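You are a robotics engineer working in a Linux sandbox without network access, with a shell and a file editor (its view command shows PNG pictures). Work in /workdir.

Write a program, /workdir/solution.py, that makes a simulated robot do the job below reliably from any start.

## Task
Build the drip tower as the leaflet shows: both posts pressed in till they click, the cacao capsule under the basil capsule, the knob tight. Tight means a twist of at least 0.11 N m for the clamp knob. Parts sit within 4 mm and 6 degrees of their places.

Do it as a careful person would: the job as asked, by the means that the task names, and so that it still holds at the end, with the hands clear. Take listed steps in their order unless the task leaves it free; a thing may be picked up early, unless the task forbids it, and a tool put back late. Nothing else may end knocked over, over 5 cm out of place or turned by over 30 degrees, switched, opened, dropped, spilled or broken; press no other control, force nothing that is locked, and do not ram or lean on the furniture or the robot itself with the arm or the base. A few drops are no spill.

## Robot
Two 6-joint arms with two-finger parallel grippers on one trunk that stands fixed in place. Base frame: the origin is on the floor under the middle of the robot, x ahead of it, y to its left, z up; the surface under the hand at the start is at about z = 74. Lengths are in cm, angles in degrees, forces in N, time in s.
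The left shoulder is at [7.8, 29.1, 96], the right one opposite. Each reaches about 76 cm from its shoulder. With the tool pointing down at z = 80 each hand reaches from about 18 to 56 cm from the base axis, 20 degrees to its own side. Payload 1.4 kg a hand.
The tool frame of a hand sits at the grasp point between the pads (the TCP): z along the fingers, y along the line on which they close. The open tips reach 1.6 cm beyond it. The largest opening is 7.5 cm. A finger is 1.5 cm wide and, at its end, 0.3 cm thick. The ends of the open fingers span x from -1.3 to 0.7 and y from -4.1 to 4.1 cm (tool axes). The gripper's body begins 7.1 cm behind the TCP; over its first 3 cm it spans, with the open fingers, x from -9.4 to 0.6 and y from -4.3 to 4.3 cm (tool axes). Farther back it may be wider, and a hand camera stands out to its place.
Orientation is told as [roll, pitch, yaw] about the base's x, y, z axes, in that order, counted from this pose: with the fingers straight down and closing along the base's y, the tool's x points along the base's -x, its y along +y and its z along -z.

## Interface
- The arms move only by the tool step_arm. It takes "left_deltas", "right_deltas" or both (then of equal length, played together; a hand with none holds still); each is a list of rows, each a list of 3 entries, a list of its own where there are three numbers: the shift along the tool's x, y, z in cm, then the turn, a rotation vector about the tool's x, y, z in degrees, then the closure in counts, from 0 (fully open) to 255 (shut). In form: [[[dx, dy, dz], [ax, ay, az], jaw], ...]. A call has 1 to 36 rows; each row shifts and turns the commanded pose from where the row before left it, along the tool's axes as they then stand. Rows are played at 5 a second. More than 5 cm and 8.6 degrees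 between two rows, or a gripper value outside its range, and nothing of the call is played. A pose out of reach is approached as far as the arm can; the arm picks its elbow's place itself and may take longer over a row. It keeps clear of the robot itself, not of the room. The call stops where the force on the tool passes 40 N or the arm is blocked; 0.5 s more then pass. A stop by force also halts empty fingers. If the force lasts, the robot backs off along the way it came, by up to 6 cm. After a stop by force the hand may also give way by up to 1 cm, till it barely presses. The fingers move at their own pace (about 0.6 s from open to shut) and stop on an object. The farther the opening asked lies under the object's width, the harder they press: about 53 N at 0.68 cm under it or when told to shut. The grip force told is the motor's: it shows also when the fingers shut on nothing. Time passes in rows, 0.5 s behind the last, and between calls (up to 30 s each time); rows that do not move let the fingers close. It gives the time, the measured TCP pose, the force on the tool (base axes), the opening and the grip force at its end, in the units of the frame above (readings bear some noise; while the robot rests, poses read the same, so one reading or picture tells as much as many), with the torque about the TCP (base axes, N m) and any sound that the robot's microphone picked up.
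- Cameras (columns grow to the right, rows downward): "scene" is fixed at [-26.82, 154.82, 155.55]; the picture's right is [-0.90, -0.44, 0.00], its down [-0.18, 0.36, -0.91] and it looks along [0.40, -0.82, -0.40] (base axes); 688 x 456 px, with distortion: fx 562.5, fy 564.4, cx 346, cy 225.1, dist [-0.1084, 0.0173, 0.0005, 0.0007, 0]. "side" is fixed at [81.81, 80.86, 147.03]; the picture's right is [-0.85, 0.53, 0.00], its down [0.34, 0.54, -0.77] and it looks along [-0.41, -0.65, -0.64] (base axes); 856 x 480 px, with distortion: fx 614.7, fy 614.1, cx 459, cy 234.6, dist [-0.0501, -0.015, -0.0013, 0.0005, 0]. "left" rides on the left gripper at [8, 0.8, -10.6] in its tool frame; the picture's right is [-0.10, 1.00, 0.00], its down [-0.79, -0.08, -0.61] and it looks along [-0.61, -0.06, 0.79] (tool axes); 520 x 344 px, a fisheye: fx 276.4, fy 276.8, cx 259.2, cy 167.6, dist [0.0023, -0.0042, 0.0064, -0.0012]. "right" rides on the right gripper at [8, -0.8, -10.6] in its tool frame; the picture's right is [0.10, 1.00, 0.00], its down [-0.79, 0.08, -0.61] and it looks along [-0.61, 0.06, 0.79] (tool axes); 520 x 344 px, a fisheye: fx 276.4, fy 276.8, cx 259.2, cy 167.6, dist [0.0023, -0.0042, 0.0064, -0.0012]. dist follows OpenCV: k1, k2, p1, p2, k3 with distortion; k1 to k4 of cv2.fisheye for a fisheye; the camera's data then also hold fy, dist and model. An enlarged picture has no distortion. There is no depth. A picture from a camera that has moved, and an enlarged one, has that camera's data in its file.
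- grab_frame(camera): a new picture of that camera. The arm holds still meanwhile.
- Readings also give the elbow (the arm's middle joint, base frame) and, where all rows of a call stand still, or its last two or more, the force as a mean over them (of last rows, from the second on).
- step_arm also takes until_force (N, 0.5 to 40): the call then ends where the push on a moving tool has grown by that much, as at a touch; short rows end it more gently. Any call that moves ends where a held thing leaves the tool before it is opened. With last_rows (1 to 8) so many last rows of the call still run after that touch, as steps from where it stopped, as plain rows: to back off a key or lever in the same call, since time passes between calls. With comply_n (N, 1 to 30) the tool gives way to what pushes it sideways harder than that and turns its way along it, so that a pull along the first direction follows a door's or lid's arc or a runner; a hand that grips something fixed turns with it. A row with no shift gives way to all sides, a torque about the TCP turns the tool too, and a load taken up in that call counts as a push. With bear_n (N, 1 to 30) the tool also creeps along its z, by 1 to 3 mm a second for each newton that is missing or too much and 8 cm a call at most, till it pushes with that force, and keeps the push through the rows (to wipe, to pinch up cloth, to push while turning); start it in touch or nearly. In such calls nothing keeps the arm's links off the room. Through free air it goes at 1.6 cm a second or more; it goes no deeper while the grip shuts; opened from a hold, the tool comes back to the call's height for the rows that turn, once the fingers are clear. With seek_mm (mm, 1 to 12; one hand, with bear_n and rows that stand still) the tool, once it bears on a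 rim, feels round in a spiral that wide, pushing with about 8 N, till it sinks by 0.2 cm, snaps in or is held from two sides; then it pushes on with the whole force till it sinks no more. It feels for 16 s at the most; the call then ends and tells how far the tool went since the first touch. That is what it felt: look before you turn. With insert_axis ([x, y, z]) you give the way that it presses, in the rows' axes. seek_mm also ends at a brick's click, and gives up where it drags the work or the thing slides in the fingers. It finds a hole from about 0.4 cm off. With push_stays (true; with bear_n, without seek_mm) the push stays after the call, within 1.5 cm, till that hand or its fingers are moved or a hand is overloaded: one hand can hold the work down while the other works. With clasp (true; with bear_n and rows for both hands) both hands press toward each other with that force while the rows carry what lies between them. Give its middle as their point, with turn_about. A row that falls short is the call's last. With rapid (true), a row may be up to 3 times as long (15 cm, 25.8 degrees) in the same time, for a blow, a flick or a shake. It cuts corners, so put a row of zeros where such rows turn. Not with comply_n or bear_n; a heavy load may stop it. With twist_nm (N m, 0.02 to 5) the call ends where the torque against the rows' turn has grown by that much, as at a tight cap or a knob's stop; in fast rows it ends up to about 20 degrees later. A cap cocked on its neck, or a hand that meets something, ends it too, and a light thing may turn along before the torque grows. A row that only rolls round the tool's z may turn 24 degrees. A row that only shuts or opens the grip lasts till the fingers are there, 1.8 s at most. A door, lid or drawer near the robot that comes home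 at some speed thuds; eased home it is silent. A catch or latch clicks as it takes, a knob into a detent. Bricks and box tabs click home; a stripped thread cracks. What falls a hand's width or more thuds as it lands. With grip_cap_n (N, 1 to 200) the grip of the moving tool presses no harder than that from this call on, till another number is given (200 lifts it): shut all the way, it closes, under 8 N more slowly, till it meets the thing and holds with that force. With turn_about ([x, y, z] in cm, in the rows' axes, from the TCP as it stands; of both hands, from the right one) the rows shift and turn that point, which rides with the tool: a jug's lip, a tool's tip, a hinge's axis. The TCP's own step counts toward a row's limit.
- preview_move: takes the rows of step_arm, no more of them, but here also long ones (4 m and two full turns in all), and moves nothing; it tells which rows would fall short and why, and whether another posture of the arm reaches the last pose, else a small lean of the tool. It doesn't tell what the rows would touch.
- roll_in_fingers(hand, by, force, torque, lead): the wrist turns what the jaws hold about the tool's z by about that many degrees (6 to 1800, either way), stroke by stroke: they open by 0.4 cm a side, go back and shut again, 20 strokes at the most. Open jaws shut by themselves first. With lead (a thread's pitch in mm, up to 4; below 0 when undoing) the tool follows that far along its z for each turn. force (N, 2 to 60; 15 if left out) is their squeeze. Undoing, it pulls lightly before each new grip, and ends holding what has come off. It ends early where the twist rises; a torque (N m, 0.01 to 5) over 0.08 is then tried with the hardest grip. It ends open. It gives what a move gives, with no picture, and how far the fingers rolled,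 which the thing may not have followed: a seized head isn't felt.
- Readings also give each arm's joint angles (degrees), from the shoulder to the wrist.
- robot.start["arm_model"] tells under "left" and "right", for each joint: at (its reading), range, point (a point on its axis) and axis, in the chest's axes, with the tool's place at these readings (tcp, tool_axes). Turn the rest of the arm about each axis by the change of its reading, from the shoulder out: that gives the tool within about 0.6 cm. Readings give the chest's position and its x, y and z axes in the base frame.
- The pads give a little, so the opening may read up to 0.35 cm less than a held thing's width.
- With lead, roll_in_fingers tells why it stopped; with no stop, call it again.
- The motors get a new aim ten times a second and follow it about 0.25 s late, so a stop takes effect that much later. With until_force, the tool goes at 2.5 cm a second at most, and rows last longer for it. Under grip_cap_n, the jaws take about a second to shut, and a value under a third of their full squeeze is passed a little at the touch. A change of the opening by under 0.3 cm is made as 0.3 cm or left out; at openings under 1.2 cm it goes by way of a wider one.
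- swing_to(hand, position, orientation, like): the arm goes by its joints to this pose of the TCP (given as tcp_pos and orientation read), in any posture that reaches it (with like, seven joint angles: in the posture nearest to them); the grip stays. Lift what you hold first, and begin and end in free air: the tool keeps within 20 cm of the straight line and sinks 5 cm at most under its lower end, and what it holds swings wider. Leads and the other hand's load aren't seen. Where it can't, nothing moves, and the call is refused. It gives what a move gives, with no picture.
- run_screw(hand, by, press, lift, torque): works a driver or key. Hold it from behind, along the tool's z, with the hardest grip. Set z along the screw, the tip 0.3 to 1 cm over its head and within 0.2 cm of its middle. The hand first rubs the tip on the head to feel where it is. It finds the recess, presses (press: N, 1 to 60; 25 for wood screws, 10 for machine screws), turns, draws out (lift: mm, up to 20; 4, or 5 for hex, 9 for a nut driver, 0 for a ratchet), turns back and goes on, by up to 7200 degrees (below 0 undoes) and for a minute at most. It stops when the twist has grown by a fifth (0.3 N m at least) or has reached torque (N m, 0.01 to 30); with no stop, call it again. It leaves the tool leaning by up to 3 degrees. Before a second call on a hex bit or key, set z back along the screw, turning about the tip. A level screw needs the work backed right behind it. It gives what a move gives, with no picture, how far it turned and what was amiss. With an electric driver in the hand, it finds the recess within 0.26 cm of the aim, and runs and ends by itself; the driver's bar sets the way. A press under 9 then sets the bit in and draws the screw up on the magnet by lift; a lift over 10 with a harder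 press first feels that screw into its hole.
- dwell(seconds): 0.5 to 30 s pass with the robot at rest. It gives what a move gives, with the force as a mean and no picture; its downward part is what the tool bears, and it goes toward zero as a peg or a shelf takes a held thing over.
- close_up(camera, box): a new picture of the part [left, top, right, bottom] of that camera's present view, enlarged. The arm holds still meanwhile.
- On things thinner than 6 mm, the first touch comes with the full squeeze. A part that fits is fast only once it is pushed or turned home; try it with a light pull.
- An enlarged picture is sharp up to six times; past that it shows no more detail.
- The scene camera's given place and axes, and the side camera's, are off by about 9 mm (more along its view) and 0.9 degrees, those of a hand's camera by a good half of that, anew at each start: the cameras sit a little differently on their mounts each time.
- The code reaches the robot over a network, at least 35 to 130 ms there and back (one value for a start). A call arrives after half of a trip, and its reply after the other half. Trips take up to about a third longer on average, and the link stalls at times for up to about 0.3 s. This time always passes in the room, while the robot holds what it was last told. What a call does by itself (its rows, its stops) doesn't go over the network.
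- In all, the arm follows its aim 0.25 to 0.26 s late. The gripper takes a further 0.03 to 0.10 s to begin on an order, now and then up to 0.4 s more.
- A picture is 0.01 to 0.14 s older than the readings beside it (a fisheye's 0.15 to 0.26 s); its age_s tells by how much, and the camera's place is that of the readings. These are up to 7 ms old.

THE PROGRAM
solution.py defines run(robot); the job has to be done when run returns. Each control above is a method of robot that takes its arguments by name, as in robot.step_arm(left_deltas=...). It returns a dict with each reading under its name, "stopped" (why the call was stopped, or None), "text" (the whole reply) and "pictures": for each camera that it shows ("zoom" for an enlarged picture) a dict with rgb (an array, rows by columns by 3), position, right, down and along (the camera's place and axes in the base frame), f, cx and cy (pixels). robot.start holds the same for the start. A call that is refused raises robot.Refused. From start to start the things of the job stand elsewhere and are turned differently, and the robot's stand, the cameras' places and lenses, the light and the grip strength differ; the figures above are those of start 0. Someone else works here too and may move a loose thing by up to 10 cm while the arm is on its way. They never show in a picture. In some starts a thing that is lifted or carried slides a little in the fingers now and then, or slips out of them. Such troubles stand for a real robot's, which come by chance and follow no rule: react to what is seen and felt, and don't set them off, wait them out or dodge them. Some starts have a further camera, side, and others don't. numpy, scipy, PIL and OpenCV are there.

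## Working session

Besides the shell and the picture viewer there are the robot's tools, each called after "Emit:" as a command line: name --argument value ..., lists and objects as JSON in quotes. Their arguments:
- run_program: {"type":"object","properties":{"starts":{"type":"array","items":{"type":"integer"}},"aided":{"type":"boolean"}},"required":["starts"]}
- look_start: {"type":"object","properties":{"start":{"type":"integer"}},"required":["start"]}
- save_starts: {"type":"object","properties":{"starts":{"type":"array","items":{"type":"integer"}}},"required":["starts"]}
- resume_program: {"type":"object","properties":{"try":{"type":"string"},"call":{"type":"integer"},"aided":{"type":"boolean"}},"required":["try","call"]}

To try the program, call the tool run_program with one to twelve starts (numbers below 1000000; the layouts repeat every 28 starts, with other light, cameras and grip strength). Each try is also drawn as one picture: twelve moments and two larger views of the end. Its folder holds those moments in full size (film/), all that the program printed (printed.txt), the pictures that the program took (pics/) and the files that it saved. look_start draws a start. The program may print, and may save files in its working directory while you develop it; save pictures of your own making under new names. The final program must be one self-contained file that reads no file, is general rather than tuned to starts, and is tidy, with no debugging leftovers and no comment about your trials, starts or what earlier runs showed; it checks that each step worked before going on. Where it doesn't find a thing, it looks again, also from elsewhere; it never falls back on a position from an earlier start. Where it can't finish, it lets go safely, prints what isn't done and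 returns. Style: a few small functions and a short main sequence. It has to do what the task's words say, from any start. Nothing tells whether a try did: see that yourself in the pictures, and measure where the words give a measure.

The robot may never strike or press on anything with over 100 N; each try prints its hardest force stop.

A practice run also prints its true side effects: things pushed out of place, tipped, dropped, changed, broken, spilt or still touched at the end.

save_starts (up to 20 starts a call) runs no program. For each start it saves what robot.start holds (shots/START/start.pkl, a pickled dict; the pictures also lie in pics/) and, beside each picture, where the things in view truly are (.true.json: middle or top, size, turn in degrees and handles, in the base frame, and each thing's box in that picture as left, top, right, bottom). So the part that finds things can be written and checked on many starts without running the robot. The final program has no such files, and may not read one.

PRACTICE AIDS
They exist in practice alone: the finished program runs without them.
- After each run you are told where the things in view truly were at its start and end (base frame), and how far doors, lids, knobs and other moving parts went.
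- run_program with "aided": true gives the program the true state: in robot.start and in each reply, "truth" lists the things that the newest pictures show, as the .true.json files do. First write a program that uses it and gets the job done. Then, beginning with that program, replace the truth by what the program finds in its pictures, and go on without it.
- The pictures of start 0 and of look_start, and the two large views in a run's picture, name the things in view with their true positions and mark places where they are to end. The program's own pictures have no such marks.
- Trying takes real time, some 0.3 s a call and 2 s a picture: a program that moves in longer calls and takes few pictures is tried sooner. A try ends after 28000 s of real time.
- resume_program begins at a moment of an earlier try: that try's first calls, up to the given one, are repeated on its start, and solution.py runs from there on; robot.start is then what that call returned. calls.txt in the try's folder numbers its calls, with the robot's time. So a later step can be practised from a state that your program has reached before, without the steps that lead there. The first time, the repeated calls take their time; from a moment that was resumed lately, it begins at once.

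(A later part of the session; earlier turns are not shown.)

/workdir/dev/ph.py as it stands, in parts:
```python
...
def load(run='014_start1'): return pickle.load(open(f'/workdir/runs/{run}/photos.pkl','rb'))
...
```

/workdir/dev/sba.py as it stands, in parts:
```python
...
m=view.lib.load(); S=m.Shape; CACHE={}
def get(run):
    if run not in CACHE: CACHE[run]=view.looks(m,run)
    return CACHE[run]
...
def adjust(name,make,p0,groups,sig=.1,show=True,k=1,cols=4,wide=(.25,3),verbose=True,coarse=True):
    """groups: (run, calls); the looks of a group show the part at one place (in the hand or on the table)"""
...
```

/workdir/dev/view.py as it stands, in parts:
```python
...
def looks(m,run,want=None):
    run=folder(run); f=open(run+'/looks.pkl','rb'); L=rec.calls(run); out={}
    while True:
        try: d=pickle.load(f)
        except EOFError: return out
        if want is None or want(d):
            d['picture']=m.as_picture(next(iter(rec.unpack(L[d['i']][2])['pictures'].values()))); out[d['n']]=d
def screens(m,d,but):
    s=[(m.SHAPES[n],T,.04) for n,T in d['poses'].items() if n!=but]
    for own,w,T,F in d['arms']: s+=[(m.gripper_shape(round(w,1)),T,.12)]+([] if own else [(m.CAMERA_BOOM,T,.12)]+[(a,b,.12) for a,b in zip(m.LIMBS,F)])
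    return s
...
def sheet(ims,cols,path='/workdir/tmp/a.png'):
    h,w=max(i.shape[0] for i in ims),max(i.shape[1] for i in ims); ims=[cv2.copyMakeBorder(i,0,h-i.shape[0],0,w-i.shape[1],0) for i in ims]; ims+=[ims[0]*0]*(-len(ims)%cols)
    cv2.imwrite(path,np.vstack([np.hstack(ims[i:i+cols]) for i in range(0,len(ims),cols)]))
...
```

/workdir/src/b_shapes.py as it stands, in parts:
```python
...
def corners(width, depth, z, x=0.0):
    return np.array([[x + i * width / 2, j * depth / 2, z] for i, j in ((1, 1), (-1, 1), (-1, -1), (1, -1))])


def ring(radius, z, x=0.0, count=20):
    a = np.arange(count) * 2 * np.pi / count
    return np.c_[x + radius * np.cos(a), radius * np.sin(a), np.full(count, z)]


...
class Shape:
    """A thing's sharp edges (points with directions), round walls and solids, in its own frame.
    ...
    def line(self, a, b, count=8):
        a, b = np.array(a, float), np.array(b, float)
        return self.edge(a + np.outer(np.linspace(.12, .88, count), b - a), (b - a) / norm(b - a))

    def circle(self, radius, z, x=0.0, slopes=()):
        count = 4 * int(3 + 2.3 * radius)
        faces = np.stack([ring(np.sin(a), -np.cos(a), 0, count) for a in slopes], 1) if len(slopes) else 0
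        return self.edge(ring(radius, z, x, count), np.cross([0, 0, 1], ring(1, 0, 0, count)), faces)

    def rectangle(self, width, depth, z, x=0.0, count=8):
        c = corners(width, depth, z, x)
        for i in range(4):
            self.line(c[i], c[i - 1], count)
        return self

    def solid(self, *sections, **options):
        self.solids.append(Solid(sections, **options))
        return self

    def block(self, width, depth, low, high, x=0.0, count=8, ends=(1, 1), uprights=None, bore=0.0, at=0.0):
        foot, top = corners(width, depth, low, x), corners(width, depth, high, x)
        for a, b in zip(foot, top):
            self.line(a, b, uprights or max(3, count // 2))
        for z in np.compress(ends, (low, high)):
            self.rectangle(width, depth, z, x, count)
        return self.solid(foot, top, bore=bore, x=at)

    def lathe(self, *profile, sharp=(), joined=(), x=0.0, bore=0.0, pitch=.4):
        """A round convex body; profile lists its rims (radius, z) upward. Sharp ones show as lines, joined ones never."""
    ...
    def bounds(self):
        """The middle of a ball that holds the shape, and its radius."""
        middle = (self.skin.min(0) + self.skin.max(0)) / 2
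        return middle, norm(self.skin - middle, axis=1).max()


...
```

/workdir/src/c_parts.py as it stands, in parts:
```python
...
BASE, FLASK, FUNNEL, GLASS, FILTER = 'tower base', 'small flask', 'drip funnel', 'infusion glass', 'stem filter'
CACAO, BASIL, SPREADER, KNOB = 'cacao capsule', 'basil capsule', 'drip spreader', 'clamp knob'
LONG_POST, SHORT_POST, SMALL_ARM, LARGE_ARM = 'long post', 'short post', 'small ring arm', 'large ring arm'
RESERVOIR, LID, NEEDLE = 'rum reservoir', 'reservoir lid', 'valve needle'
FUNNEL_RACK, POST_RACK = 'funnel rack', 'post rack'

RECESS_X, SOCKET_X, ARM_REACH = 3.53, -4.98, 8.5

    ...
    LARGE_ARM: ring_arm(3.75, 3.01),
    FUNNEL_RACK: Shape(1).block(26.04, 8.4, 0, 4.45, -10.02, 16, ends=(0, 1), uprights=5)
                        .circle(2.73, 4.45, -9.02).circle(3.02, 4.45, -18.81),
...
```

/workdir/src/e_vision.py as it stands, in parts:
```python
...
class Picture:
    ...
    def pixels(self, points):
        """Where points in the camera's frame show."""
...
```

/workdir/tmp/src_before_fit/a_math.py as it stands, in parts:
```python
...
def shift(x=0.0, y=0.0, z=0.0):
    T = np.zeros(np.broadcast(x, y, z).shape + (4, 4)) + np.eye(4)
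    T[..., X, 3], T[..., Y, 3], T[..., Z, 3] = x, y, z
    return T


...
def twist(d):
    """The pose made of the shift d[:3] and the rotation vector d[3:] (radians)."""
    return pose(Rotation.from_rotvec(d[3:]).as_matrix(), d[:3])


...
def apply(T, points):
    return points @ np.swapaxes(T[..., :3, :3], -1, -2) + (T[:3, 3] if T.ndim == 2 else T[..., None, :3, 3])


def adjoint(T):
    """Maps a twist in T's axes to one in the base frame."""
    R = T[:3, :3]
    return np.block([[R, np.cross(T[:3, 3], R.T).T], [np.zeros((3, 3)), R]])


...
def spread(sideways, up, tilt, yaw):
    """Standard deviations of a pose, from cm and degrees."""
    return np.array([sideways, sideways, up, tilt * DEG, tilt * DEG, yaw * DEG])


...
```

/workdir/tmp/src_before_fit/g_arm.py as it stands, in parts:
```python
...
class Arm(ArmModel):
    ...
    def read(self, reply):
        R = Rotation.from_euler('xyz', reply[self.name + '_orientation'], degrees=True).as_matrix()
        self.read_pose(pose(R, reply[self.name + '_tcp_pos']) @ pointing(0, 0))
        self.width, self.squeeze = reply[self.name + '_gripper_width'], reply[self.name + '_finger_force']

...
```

View /workdir/tmp/a.png

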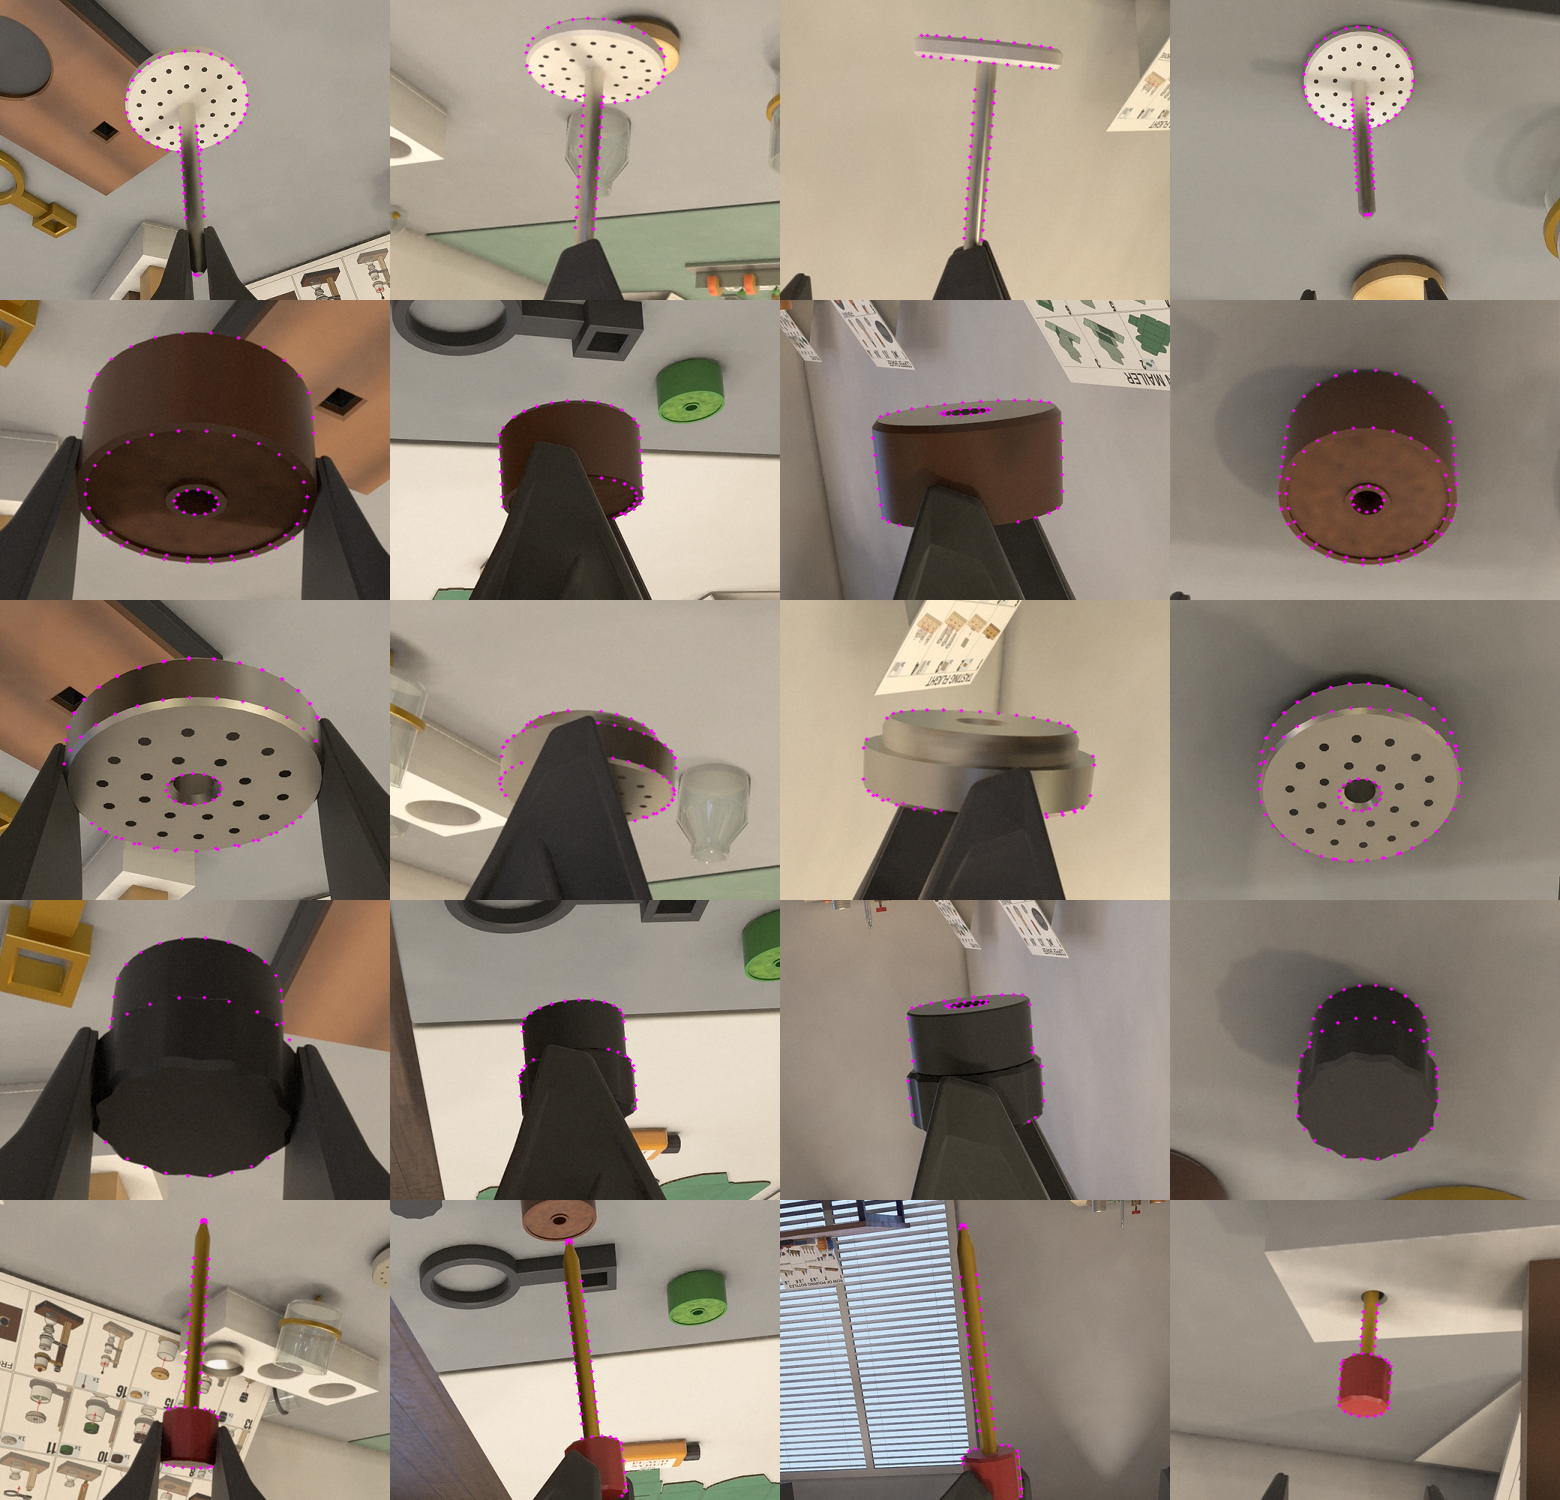

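```bash
cd /workdir/dev; export OMP_NUM_THREADS=1 OPENBLAS_NUM_THREADS=1; cat > s3.py <<'E'
from sba import *
A,B='013_start1','014_start1'; out=[]
def go(*a,**k):
    adjust(*a,show=4,k=.75,verbose=False,**k); out.append(cv2.imread('/workdir/tmp/a.png'))
def post(w,zp,zs,wt,zt,wp): return S(4).block(w,w,zp,zs,count=5,uprights=12).block(wt,wt,zs,zt,count=4).block(wp,wp,0,zp,count=3,ends=(1,0))
go(m.LONG_POST,lambda w,zp,zs,wt,zt,wp,wh:post(w,zp,zs,wt,zt,wp).rectangle(wh,wh,zt,count=4),[2.8,2.1,13.6,1.88,15.2,1.35,1.41],[(B,[532,535,538]),(B,[516,519]),(B,[524,542])],[.005,.1,.1,.05,.03,.05,.05])
go(m.SHORT_POST,lambda w,zp,zs,wt,zt,wp,rs,h:post(w,zp,zs,wt,zt,wp).lathe((rs,zt),(rs,h),joined=[0]),[2.8,2.1,10.35,1.88,11.8,1.35,.36,13.1],[(B,[495,498,501]),(B,[479,482]),(B,[487,505])],[.005,.1,.1,.05,.1,.05,.05,.03])
def arm(w,h,wi,R,outer,inner,t,n,top):
    s=S(1).block(w,w,0,h,count=5,bore=1.1).rectangle(wi,wi,h,count=4).lathe((outer,0),(outer,t),sharp=(0,1),x=R,bore=inner).circle(inner,0,R).circle(top,t,R)
    for y in (-n/2,n/2):
        for z in (0,t): s.line((1.6,y,z),(R-outer,y,z))
    return s.solid(m.corners(3.6,n,0,3.3),m.corners(3.6,n,t,3.3))
go(m.SMALL_ARM,arm,[3.2,1.6,2.1,8.5,3.5,2.7,1.0,1.8,2.8],[(B,[570,573,576]),(B,[554,557]),(B,[562,580])],[.02,.03,.05,.02,.02,.05,.05,.05,.08])
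print([ (n,list(d['fits'])[:1]) for n,d in get(A).items() if n<200])
go(m.BASE,lambda w,d,h,z1,r,x,ws,xs,r2,ws2:S(1).block(w,d,0,h,count=20,uprights=4,ends=(0,1),bore=r,at=x).rectangle(w,d,z1,count=20).circle(r,h,x).circle(r2,h,x).rectangle(ws,ws,h,xs,4).rectangle(ws2,ws2,h,xs,4),[20,11.6,3,2.4,3.0,3.5,1.42,-5,3.1,1.7],[(A,[n]) for n in (211,212,161,190,355,356)if n in get(A)],[.01,.01,.02,.05,.05,.05,.05,.05,.08,.1],wide=(.1,.5))
view.sheet(out,1)
E
python3 s3.py
```

```text
long post w=2.802(4) zp=2.055(17) zs=13.555(25) wt=1.897(14) zt=15.183(24) wp=1.394(14) wh=1.221(30) 
   scores [0.94 0.97 0.96 0.86 0.95 0.98 0.99]
short post w=2.800(4) zp=1.965(13) zs=10.319(20) wt=1.904(12) zt=11.741(21) wp=1.111(12) rs=0.341(8) h=13.026(21) 
   scores [0.98 1.01 0.96 0.92 0.92 0.97 0.97]
small ring arm w=3.200(11) h=1.580(9) wi=1.914(19) R=8.513(14) outer=3.464(8) inner=2.768(7) t=1.000(50) n=1.806(18) top=2.784(6) 
   scores [0.83 0.9  0.9  0.88 0.91 0.84 0.86]
[(97, ['small ring arm']), (100, ['small ring arm']), (110, ['small ring arm']), (113, ['small ring arm']), (124, ['small ring arm']), (128, ['large ring arm']), (131, ['large ring arm']), (141, ['large ring arm']), (144, ['large ring arm']), (157, ['large ring arm']), (162, ['tower base']), (190, ['tower base']), (194, ['small flask']), (197, ['small flask'])]
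tower base w=19.999(10) d=11.601(9) h=2.995(18) z1=2.395(19) r=3.130(4) x=3.505(8) ws=1.403(11) xs=-4.882(13) r2=3.130(4) ws2=1.406(11) 
   scores [0.98 0.82 0.81 0.94 0.87]
```

View /workdir/tmp/a.png

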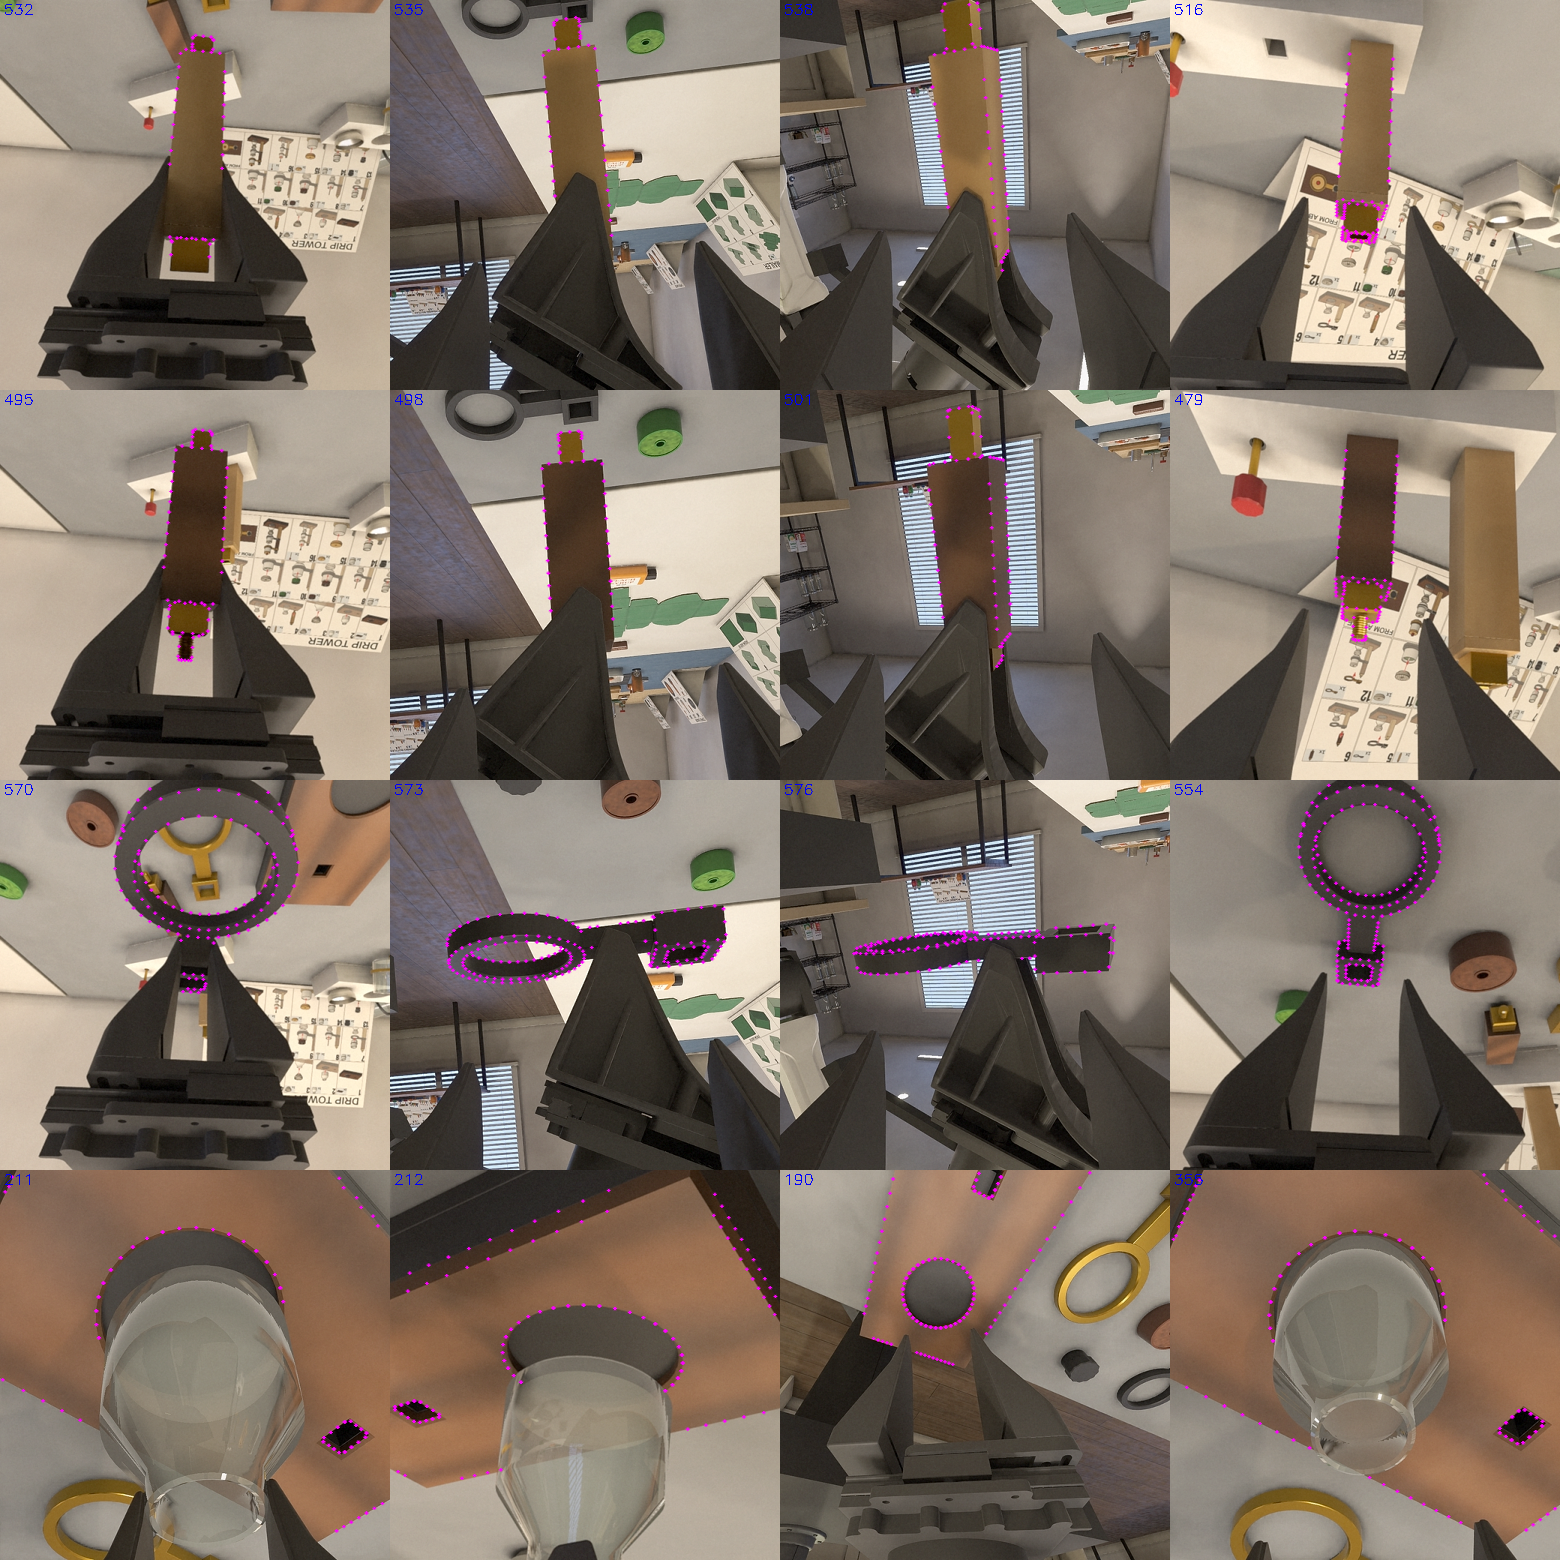

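```bash
cd /workdir/dev; export OMP_NUM_THREADS=1 OPENBLAS_NUM_THREADS=1; cat > s4.py <<'E'
from sba import *
A,B='013_start1','014_start1'; out=[]
def go(*a,**k):
    adjust(*a,show=0,verbose=False,**k)
go(m.BASE,lambda w,d,h,z1,r,x,ws,xs,c,c2:S(1).block(w,d,0,h,count=20,uprights=4,ends=(0,1),bore=r+c,at=x).rectangle(w,d,z1,count=20).circle(r,h-c,x).circle(r+c,h,x).rectangle(ws,ws,h-c2+.08,xs,4).rectangle(ws+2*c2,ws+2*c2,h,xs,4),[20,11.6,3,2.4,3.0,3.5,1.42,-5,.15,.15],[(A,[n]) for n in (211,212,162,190,355,356)],[.01,.01,.02,.05,.05,.05,.05,.05,.05,.05],wide=(.1,.5),coarse=0)
def arm(w,h,wi,R,outer,inner,t,n,c):
    s=S(1).block(w,w,0,h,count=5,bore=1.1).rectangle(wi,wi,h,count=4).lathe((outer,0),(outer,t),sharp=(0,1),x=R,bore=inner).circle(inner,0,R).circle(inner+c,t,R)
    for y in (-n/2,n/2):
        for z in (0,t): s.line((1.6,y,z),(R-outer,y,z))
    return s.solid(m.corners(3.6,n,0,3.3),m.corners(3.6,n,t,3.3))
for t in (.9,1.):
  go(m.SMALL_ARM,arm,[3.2,1.6,1.95,8.5,3.5,2.7,t,1.8,.12],[(B,[570,573,576]),(B,[554,557]),(B,[562,580]),(A,[97,100])],[.02,.03,.05,.02,.02,.05,.05,.05,.08],coarse=0)
  go(m.LARGE_ARM,arm,[3.2,1.6,1.95,8.5,3.8,3.0,t,1.8,.12],[(A,[128,131]),(A,[141,144]),(A,[157])],[.02,.03,.05,.02,.02,.05,.05,.05,.08],coarse=0)
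D=get(A); E=get(B)
c=lambda d,n,r:(lambda p:cv2.resize((255*(d['picture'].rgb[max(p[1]-r,0):p[1]+r,max(p[0]-r,0):p[0]+r,::-1]/255)**.6).astype(np.uint8),(390,390),interpolation=cv2.INTER_CUBIC))(d['picture'].pixels(m.apply(d['poses'][n[0]],np.array(n[1:]))).astype(int))
view.sheet([c(D[211],(m.BASE,-5,0,3),50),c(E[400],(m.LARGE_ARM,0,0,1.6),70) if 0 else c(E[414],(m.LARGE_ARM,0,0,1.6),80),c(E[576],(m.SMALL_ARM,0,0,0),70),c(E[573],(m.SMALL_ARM,7,0,.5),110),c(E[519],(m.LONG_POST,0,0,15),60),c(E[482],(m.SHORT_POST,0,0,12),60),c(E[501],(m.SHORT_POST,0,0,1),60),c(E[282],(m.FILTER,0,0,7),50)],4)
E
python3 s4.py
```

```text
tower base w=19.994(10) d=11.609(9) h=3.001(17) z1=2.387(19) r=2.995(5) x=3.500(8) ws=1.418(45) xs=-4.991(13) c=0.132(5) c2=0.145(23) 
   scores [0.93 0.91 0.91 0.86 0.91 0.93]
small ring arm w=3.197(10) h=1.567(9) wi=1.898(17) R=8.495(14) outer=3.476(7) inner=2.729(7) t=0.959(6) n=1.792(13) c=0.060(6) 
   scores [0.81 0.91 0.9  0.88 0.91 0.84 0.85 0.93 0.91]
large ring arm w=3.193(15) h=1.587(20) wi=2.026(22) R=8.506(18) outer=3.784(12) inner=3.016(12) t=0.982(12) n=1.794(20) c=0.080(11) 
   scores [0.9  0.9  0.92 0.93 0.85]
small ring arm w=3.198(10) h=1.579(9) wi=1.900(17) R=8.512(13) outer=3.466(7) inner=2.766(6) t=1.000(50) n=1.778(14) c=0.019(5) 
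   scores [0.82 0.9  0.9  0.88 0.92 0.86 0.86 0.92 0.9 ]
large ring arm w=3.192(15) h=1.595(19) wi=2.029(22) R=8.510(18) outer=3.785(12) inner=3.028(11) t=1.000(50) n=1.795(20) c=0.072(9) 
   scores [0.9  0.9  0.93 0.92 0.85]
```

View /workdir/tmp/a.png

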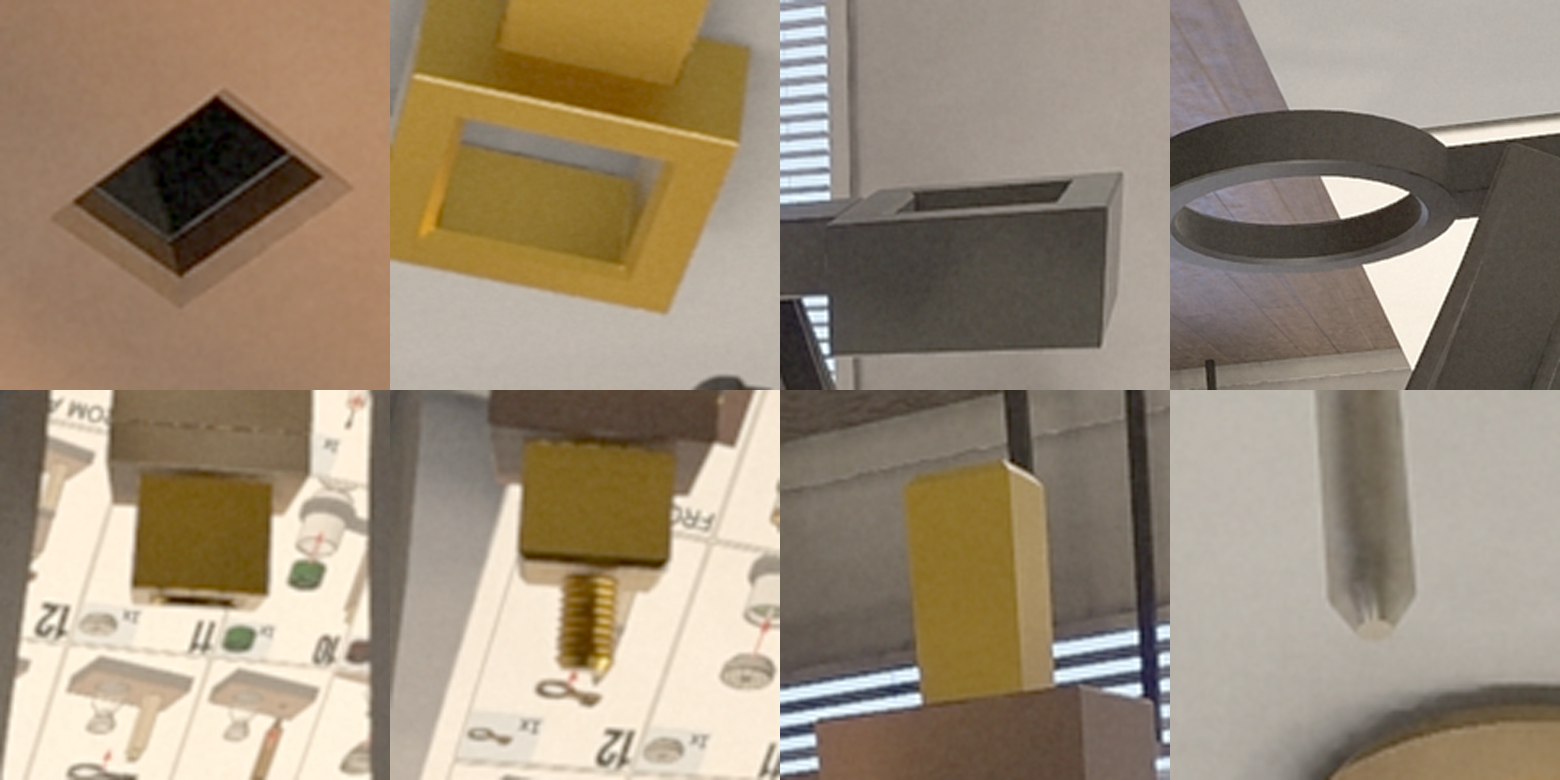

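```bash
cd /workdir; export OMP_NUM_THREADS=1 OPENBLAS_NUM_THREADS=1; python3 - <<'E'
p='src/c_parts.py'; s=open(p).read()
a=s.index("RECESS_X, SOCKET_X"); b=s.index("    FUNNEL_RACK: Shape")
s=s[:a]+'''RECESS_X, SOCKET_X, ARM_REACH = 3.5, -5, 8.5


def ring_arm(outer, inner):
    """The origin lies under the middle of the collar, and x points to the ring."""
    shape = Shape(1).block(3.2, 3.2, 0, 1.59, count=5, bore=1.1).rectangle(1.96, 1.96, 1.55, count=4)
    shape.lathe((outer, 0), (outer, .98), sharp=(0, 1), x=ARM_REACH, bore=inner)
    shape.circle(inner, 0, ARM_REACH).circle(inner + .03, .93, ARM_REACH)
    for y, z in itertools.product((-.9, .9), (0, .98)):
        shape.line((1.6, y, z), (ARM_REACH - outer, y, z))
    return shape.solid(corners(3.6, 1.8, 0, 3.3), corners(3.6, 1.8, .98, 3.3))


def beaker(radius, height, level):
    """A glass with a nozzle underneath, and a flange from that level up."""
    shape = Shape(faint=.5).lathe((.2, 0), (.5, .65), (.5, .9), joined=[2])
    shape.lathe((radius - .28, .9), (radius, 1.18), (radius, height), sharp=[2])
    shape.lathe((radius + .39, level), (radius + .39, level + .48), bore=radius)
    return shape.circle(radius + .02, level).circle(radius + .02, level + .48)


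def cover(radius, plug, hole):
    shape = Shape(faint=.7).lathe((plug - .17, 0), (plug, .25), (plug, .6), joined=[2])
    return shape.lathe((radius, .6), (radius, 1.5), (radius - .1, 1.6), sharp=[1]).circle(hole, 1.6)


def post(peg, foot, shoulder_at, top):
    shape = Shape(4).block(2.8, 2.8, foot, shoulder_at, count=5, uprights=12)
    return shape.block(1.9, 1.9, shoulder_at, top, count=4).block(peg, peg, 0, foot, count=3, ends=(1, 0))


def capsule():
    return Shape(faint=.7).lathe((2.04, 0), (2.18, .14), (2.18, 2.17), sharp=[2]).circle(.39, 2.17)


SHAPES = {
    BASE: Shape(1).block(20, 11.6, 0, 3, count=20, uprights=4, ends=(0, 1), bore=3.1, at=RECESS_X)
                  .rectangle(20, 11.6, 2.4, count=20).circle(3, 2.87, RECESS_X).circle(3.13, 3, RECESS_X)
                  .rectangle(1.42, 1.42, 2.93, SOCKET_X, 4),
    FLASK: Shape(faint=.4).lathe((2.72, 0), (2.89, .19), (2.89, 3.62), (1.6, 5.4), joined=[3])
                          .lathe((1.6, 5.4), (1.6, 6.5), sharp=[1], joined=[0]).circle(1.33, 6.5),
    FUNNEL: Shape(faint=.7).lathe((1.05, 0), (1.2, .28), (1.2, .9), joined=[2]).lathe((1.79, .9), (1.79, 1.2), joined=[1])
                           .lathe((1.79, 1.2), (2.5, 2.1), (2.5, 3.1), sharp=[2], joined=[0]),
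    GLASS: beaker(2.6, 6.9, 3.4),
    RESERVOIR: beaker(2.9, 7.4, 3.2),
    FILTER: Shape().lathe((2.04, 0), (2.2, .16), (2.2, .36), (2.06, .5))
                   .lathe((.295, .5), (.295, 6.95), (.13, 7.25), joined=(0, 1)),
    CACAO: capsule(),
    BASIL: capsule(),
    SPREADER: cover(2.64, 2.25, .55),
    LID: cover(2.9, 2.55, .35),
    KNOB: Shape().lathe((1.39, 0), (1.39, 1.3), joined=[1])
                 .lathe((1.45, 1.3), (1.56, 1.4), (1.56, 2.45), (1.43, 2.59), sharp=[3], joined=(0, 1)),
    NEEDLE: Shape().lathe((.06, 0), (.24, .6), (.24, 6.4), joined=(1, 2))
                   .lathe((.78, 6.4), (.875, 6.5), (.875, 7.9), (.78, 8)),
    LONG_POST: post(1.39, 2.06, 13.57, 15.19).rectangle(1.22, 1.22, 15.17, count=4),
    SHORT_POST: post(1.11, 1.99, 10.35, 11.77).lathe((.35, 11.77), (.35, 13.07), joined=[0]),
    SMALL_ARM: ring_arm(3.48, 2.73),
    LARGE_ARM: ring_arm(3.79, 3.03),
'''+s[b:]
open(p,'w').write(s)
E
cd dev; cat > bench.py <<'E'
"""dev: how often Fit finds the reference pose from a disturbed guess"""
import view,pickle,numpy as np,time,sys
m=view.lib.load(); R=pickle.load(open('/workdir/tmp/ref.pkl','rb')); D={r:view.looks(m,r) for r in('013_start1','014_start1')}
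for mm,dg in ((.1,1),(.2,2.5),(.6,6)):
    rng=np.random.default_rng(1); t0=time.time(); N=0; row=[]; bad=[]
    for name,refs in R.items():
        sh=m.SHAPES[name]; L=m.adjoint(m.shift(*sh.bounds[0]))*m.spread(mm,mm,dg,dg); ok=[]; S=[]
        for run,n,T,_ in refs:
            d=D[run][n]; scr=view.screens(m,d,name); ref=m.Fit(d['picture'],sh,T,np.diag(m.spread(.02,.02,.2,.2)**2),scr); S.append(ref.score)
            for k in range(4):
                g=T@m.twist(L@rng.normal(size=6)); f=m.Fit(d['picture'],sh,g,L@L.T,scr); N+=1; ok.append(f.score>ref.score-.07)
                if not ok[-1]: bad.append(f.score/ref.score)
        row.append(f'{name.split()[-1][:4]} {np.mean(ok):.2f}'+(f'({np.mean(S):.2f},{np.min(S):.2f})' if mm==.1 else ''))
    print(mm,' '.join(row),f'| bad {len(bad)} ms {1000*(time.time()-t0)/N:.0f}')
E
python3 bench.py
```

```text
0.1 flas 1.00(0.86,0.67) funn 1.00(0.87,0.79) glas 1.00(0.92,0.88) filt 1.00(0.93,0.82) caps 1.00(0.81,0.54) spre 1.00(0.89,0.86) knob 0.96(0.68,0.52) need 1.00(0.93,0.81) post 1.00(0.95,0.85) post 1.00(0.94,0.89) arm 1.00(0.83,0.73) base 1.00(0.91,0.84) arm 1.00(0.86,0.79) | bad 1 ms 18
0.2 flas 0.93 funn 1.00 glas 1.00 filt 0.96 caps 1.00 spre 1.00 knob 1.00 need 0.86 post 0.89 post 0.93 arm 1.00 base 1.00 arm 1.00 | bad 13 ms 16
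0.6 flas 0.39 funn 0.78 glas 0.86 filt 0.96 caps 1.00 spre 0.89 knob 0.96 need 0.82 post 0.32 post 0.39 arm 0.72 base 0.71 arm 0.75 | bad 107 ms 16
```

```bash
cd /workdir; wc -l src/*.py dev/*.py; cat dev/cfg.json; cat solution.py
```

```text
   149 src/a_math.py
   169 src/b_shapes.py
    75 src/c_parts.py
   162 src/d_world.py
   189 src/e_vision.py
   141 src/f_scene.py
   197 src/g_arm.py
   266 src/h_find.py
   100 src/i_look.py
   110 src/j_grasp.py
    85 src/k_handle.py
   107 src/l_base.py
   115 src/m_build.py
    37 src/z_main.py
    27 dev/armmodel.py
    53 dev/ba.py
    14 dev/bench.py
    32 dev/bot2.py
    11 dev/cal4.py
    44 dev/dry.py
    40 dev/fing.py
    90 dev/geo.py
    88 dev/harness.py
    48 dev/kin.py
    10 dev/kin0.py
    19 dev/layouts.py
     6 dev/lib.py
     9 dev/mont.py
    59 dev/mv.py
    34 dev/off.py
    42 dev/parts0.py
    10 dev/ph.py
     6 dev/ph2.py
    14 dev/ph3.py
    39 dev/rec.py
     6 dev/s1.py
    11 dev/s2.py
    16 dev/s3.py
    16 dev/s4.py
    58 dev/sba.py
    37 dev/t1.py
     8 dev/t10.py
    18 dev/t2.py
    10 dev/t3.py
    13 dev/t4.py
    10 dev/t5.py
    17 dev/t6.py
    17 dev/t7.py
    11 dev/t8.py
    23 dev/t9.py
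    39 dev/view.py
    40 dev/x_photo.py
  2947 total
{"truth":1,"extra":"x_photo.py"}
import sys; sys.path.insert(0,'/workdir/dev')
from harness import run
```

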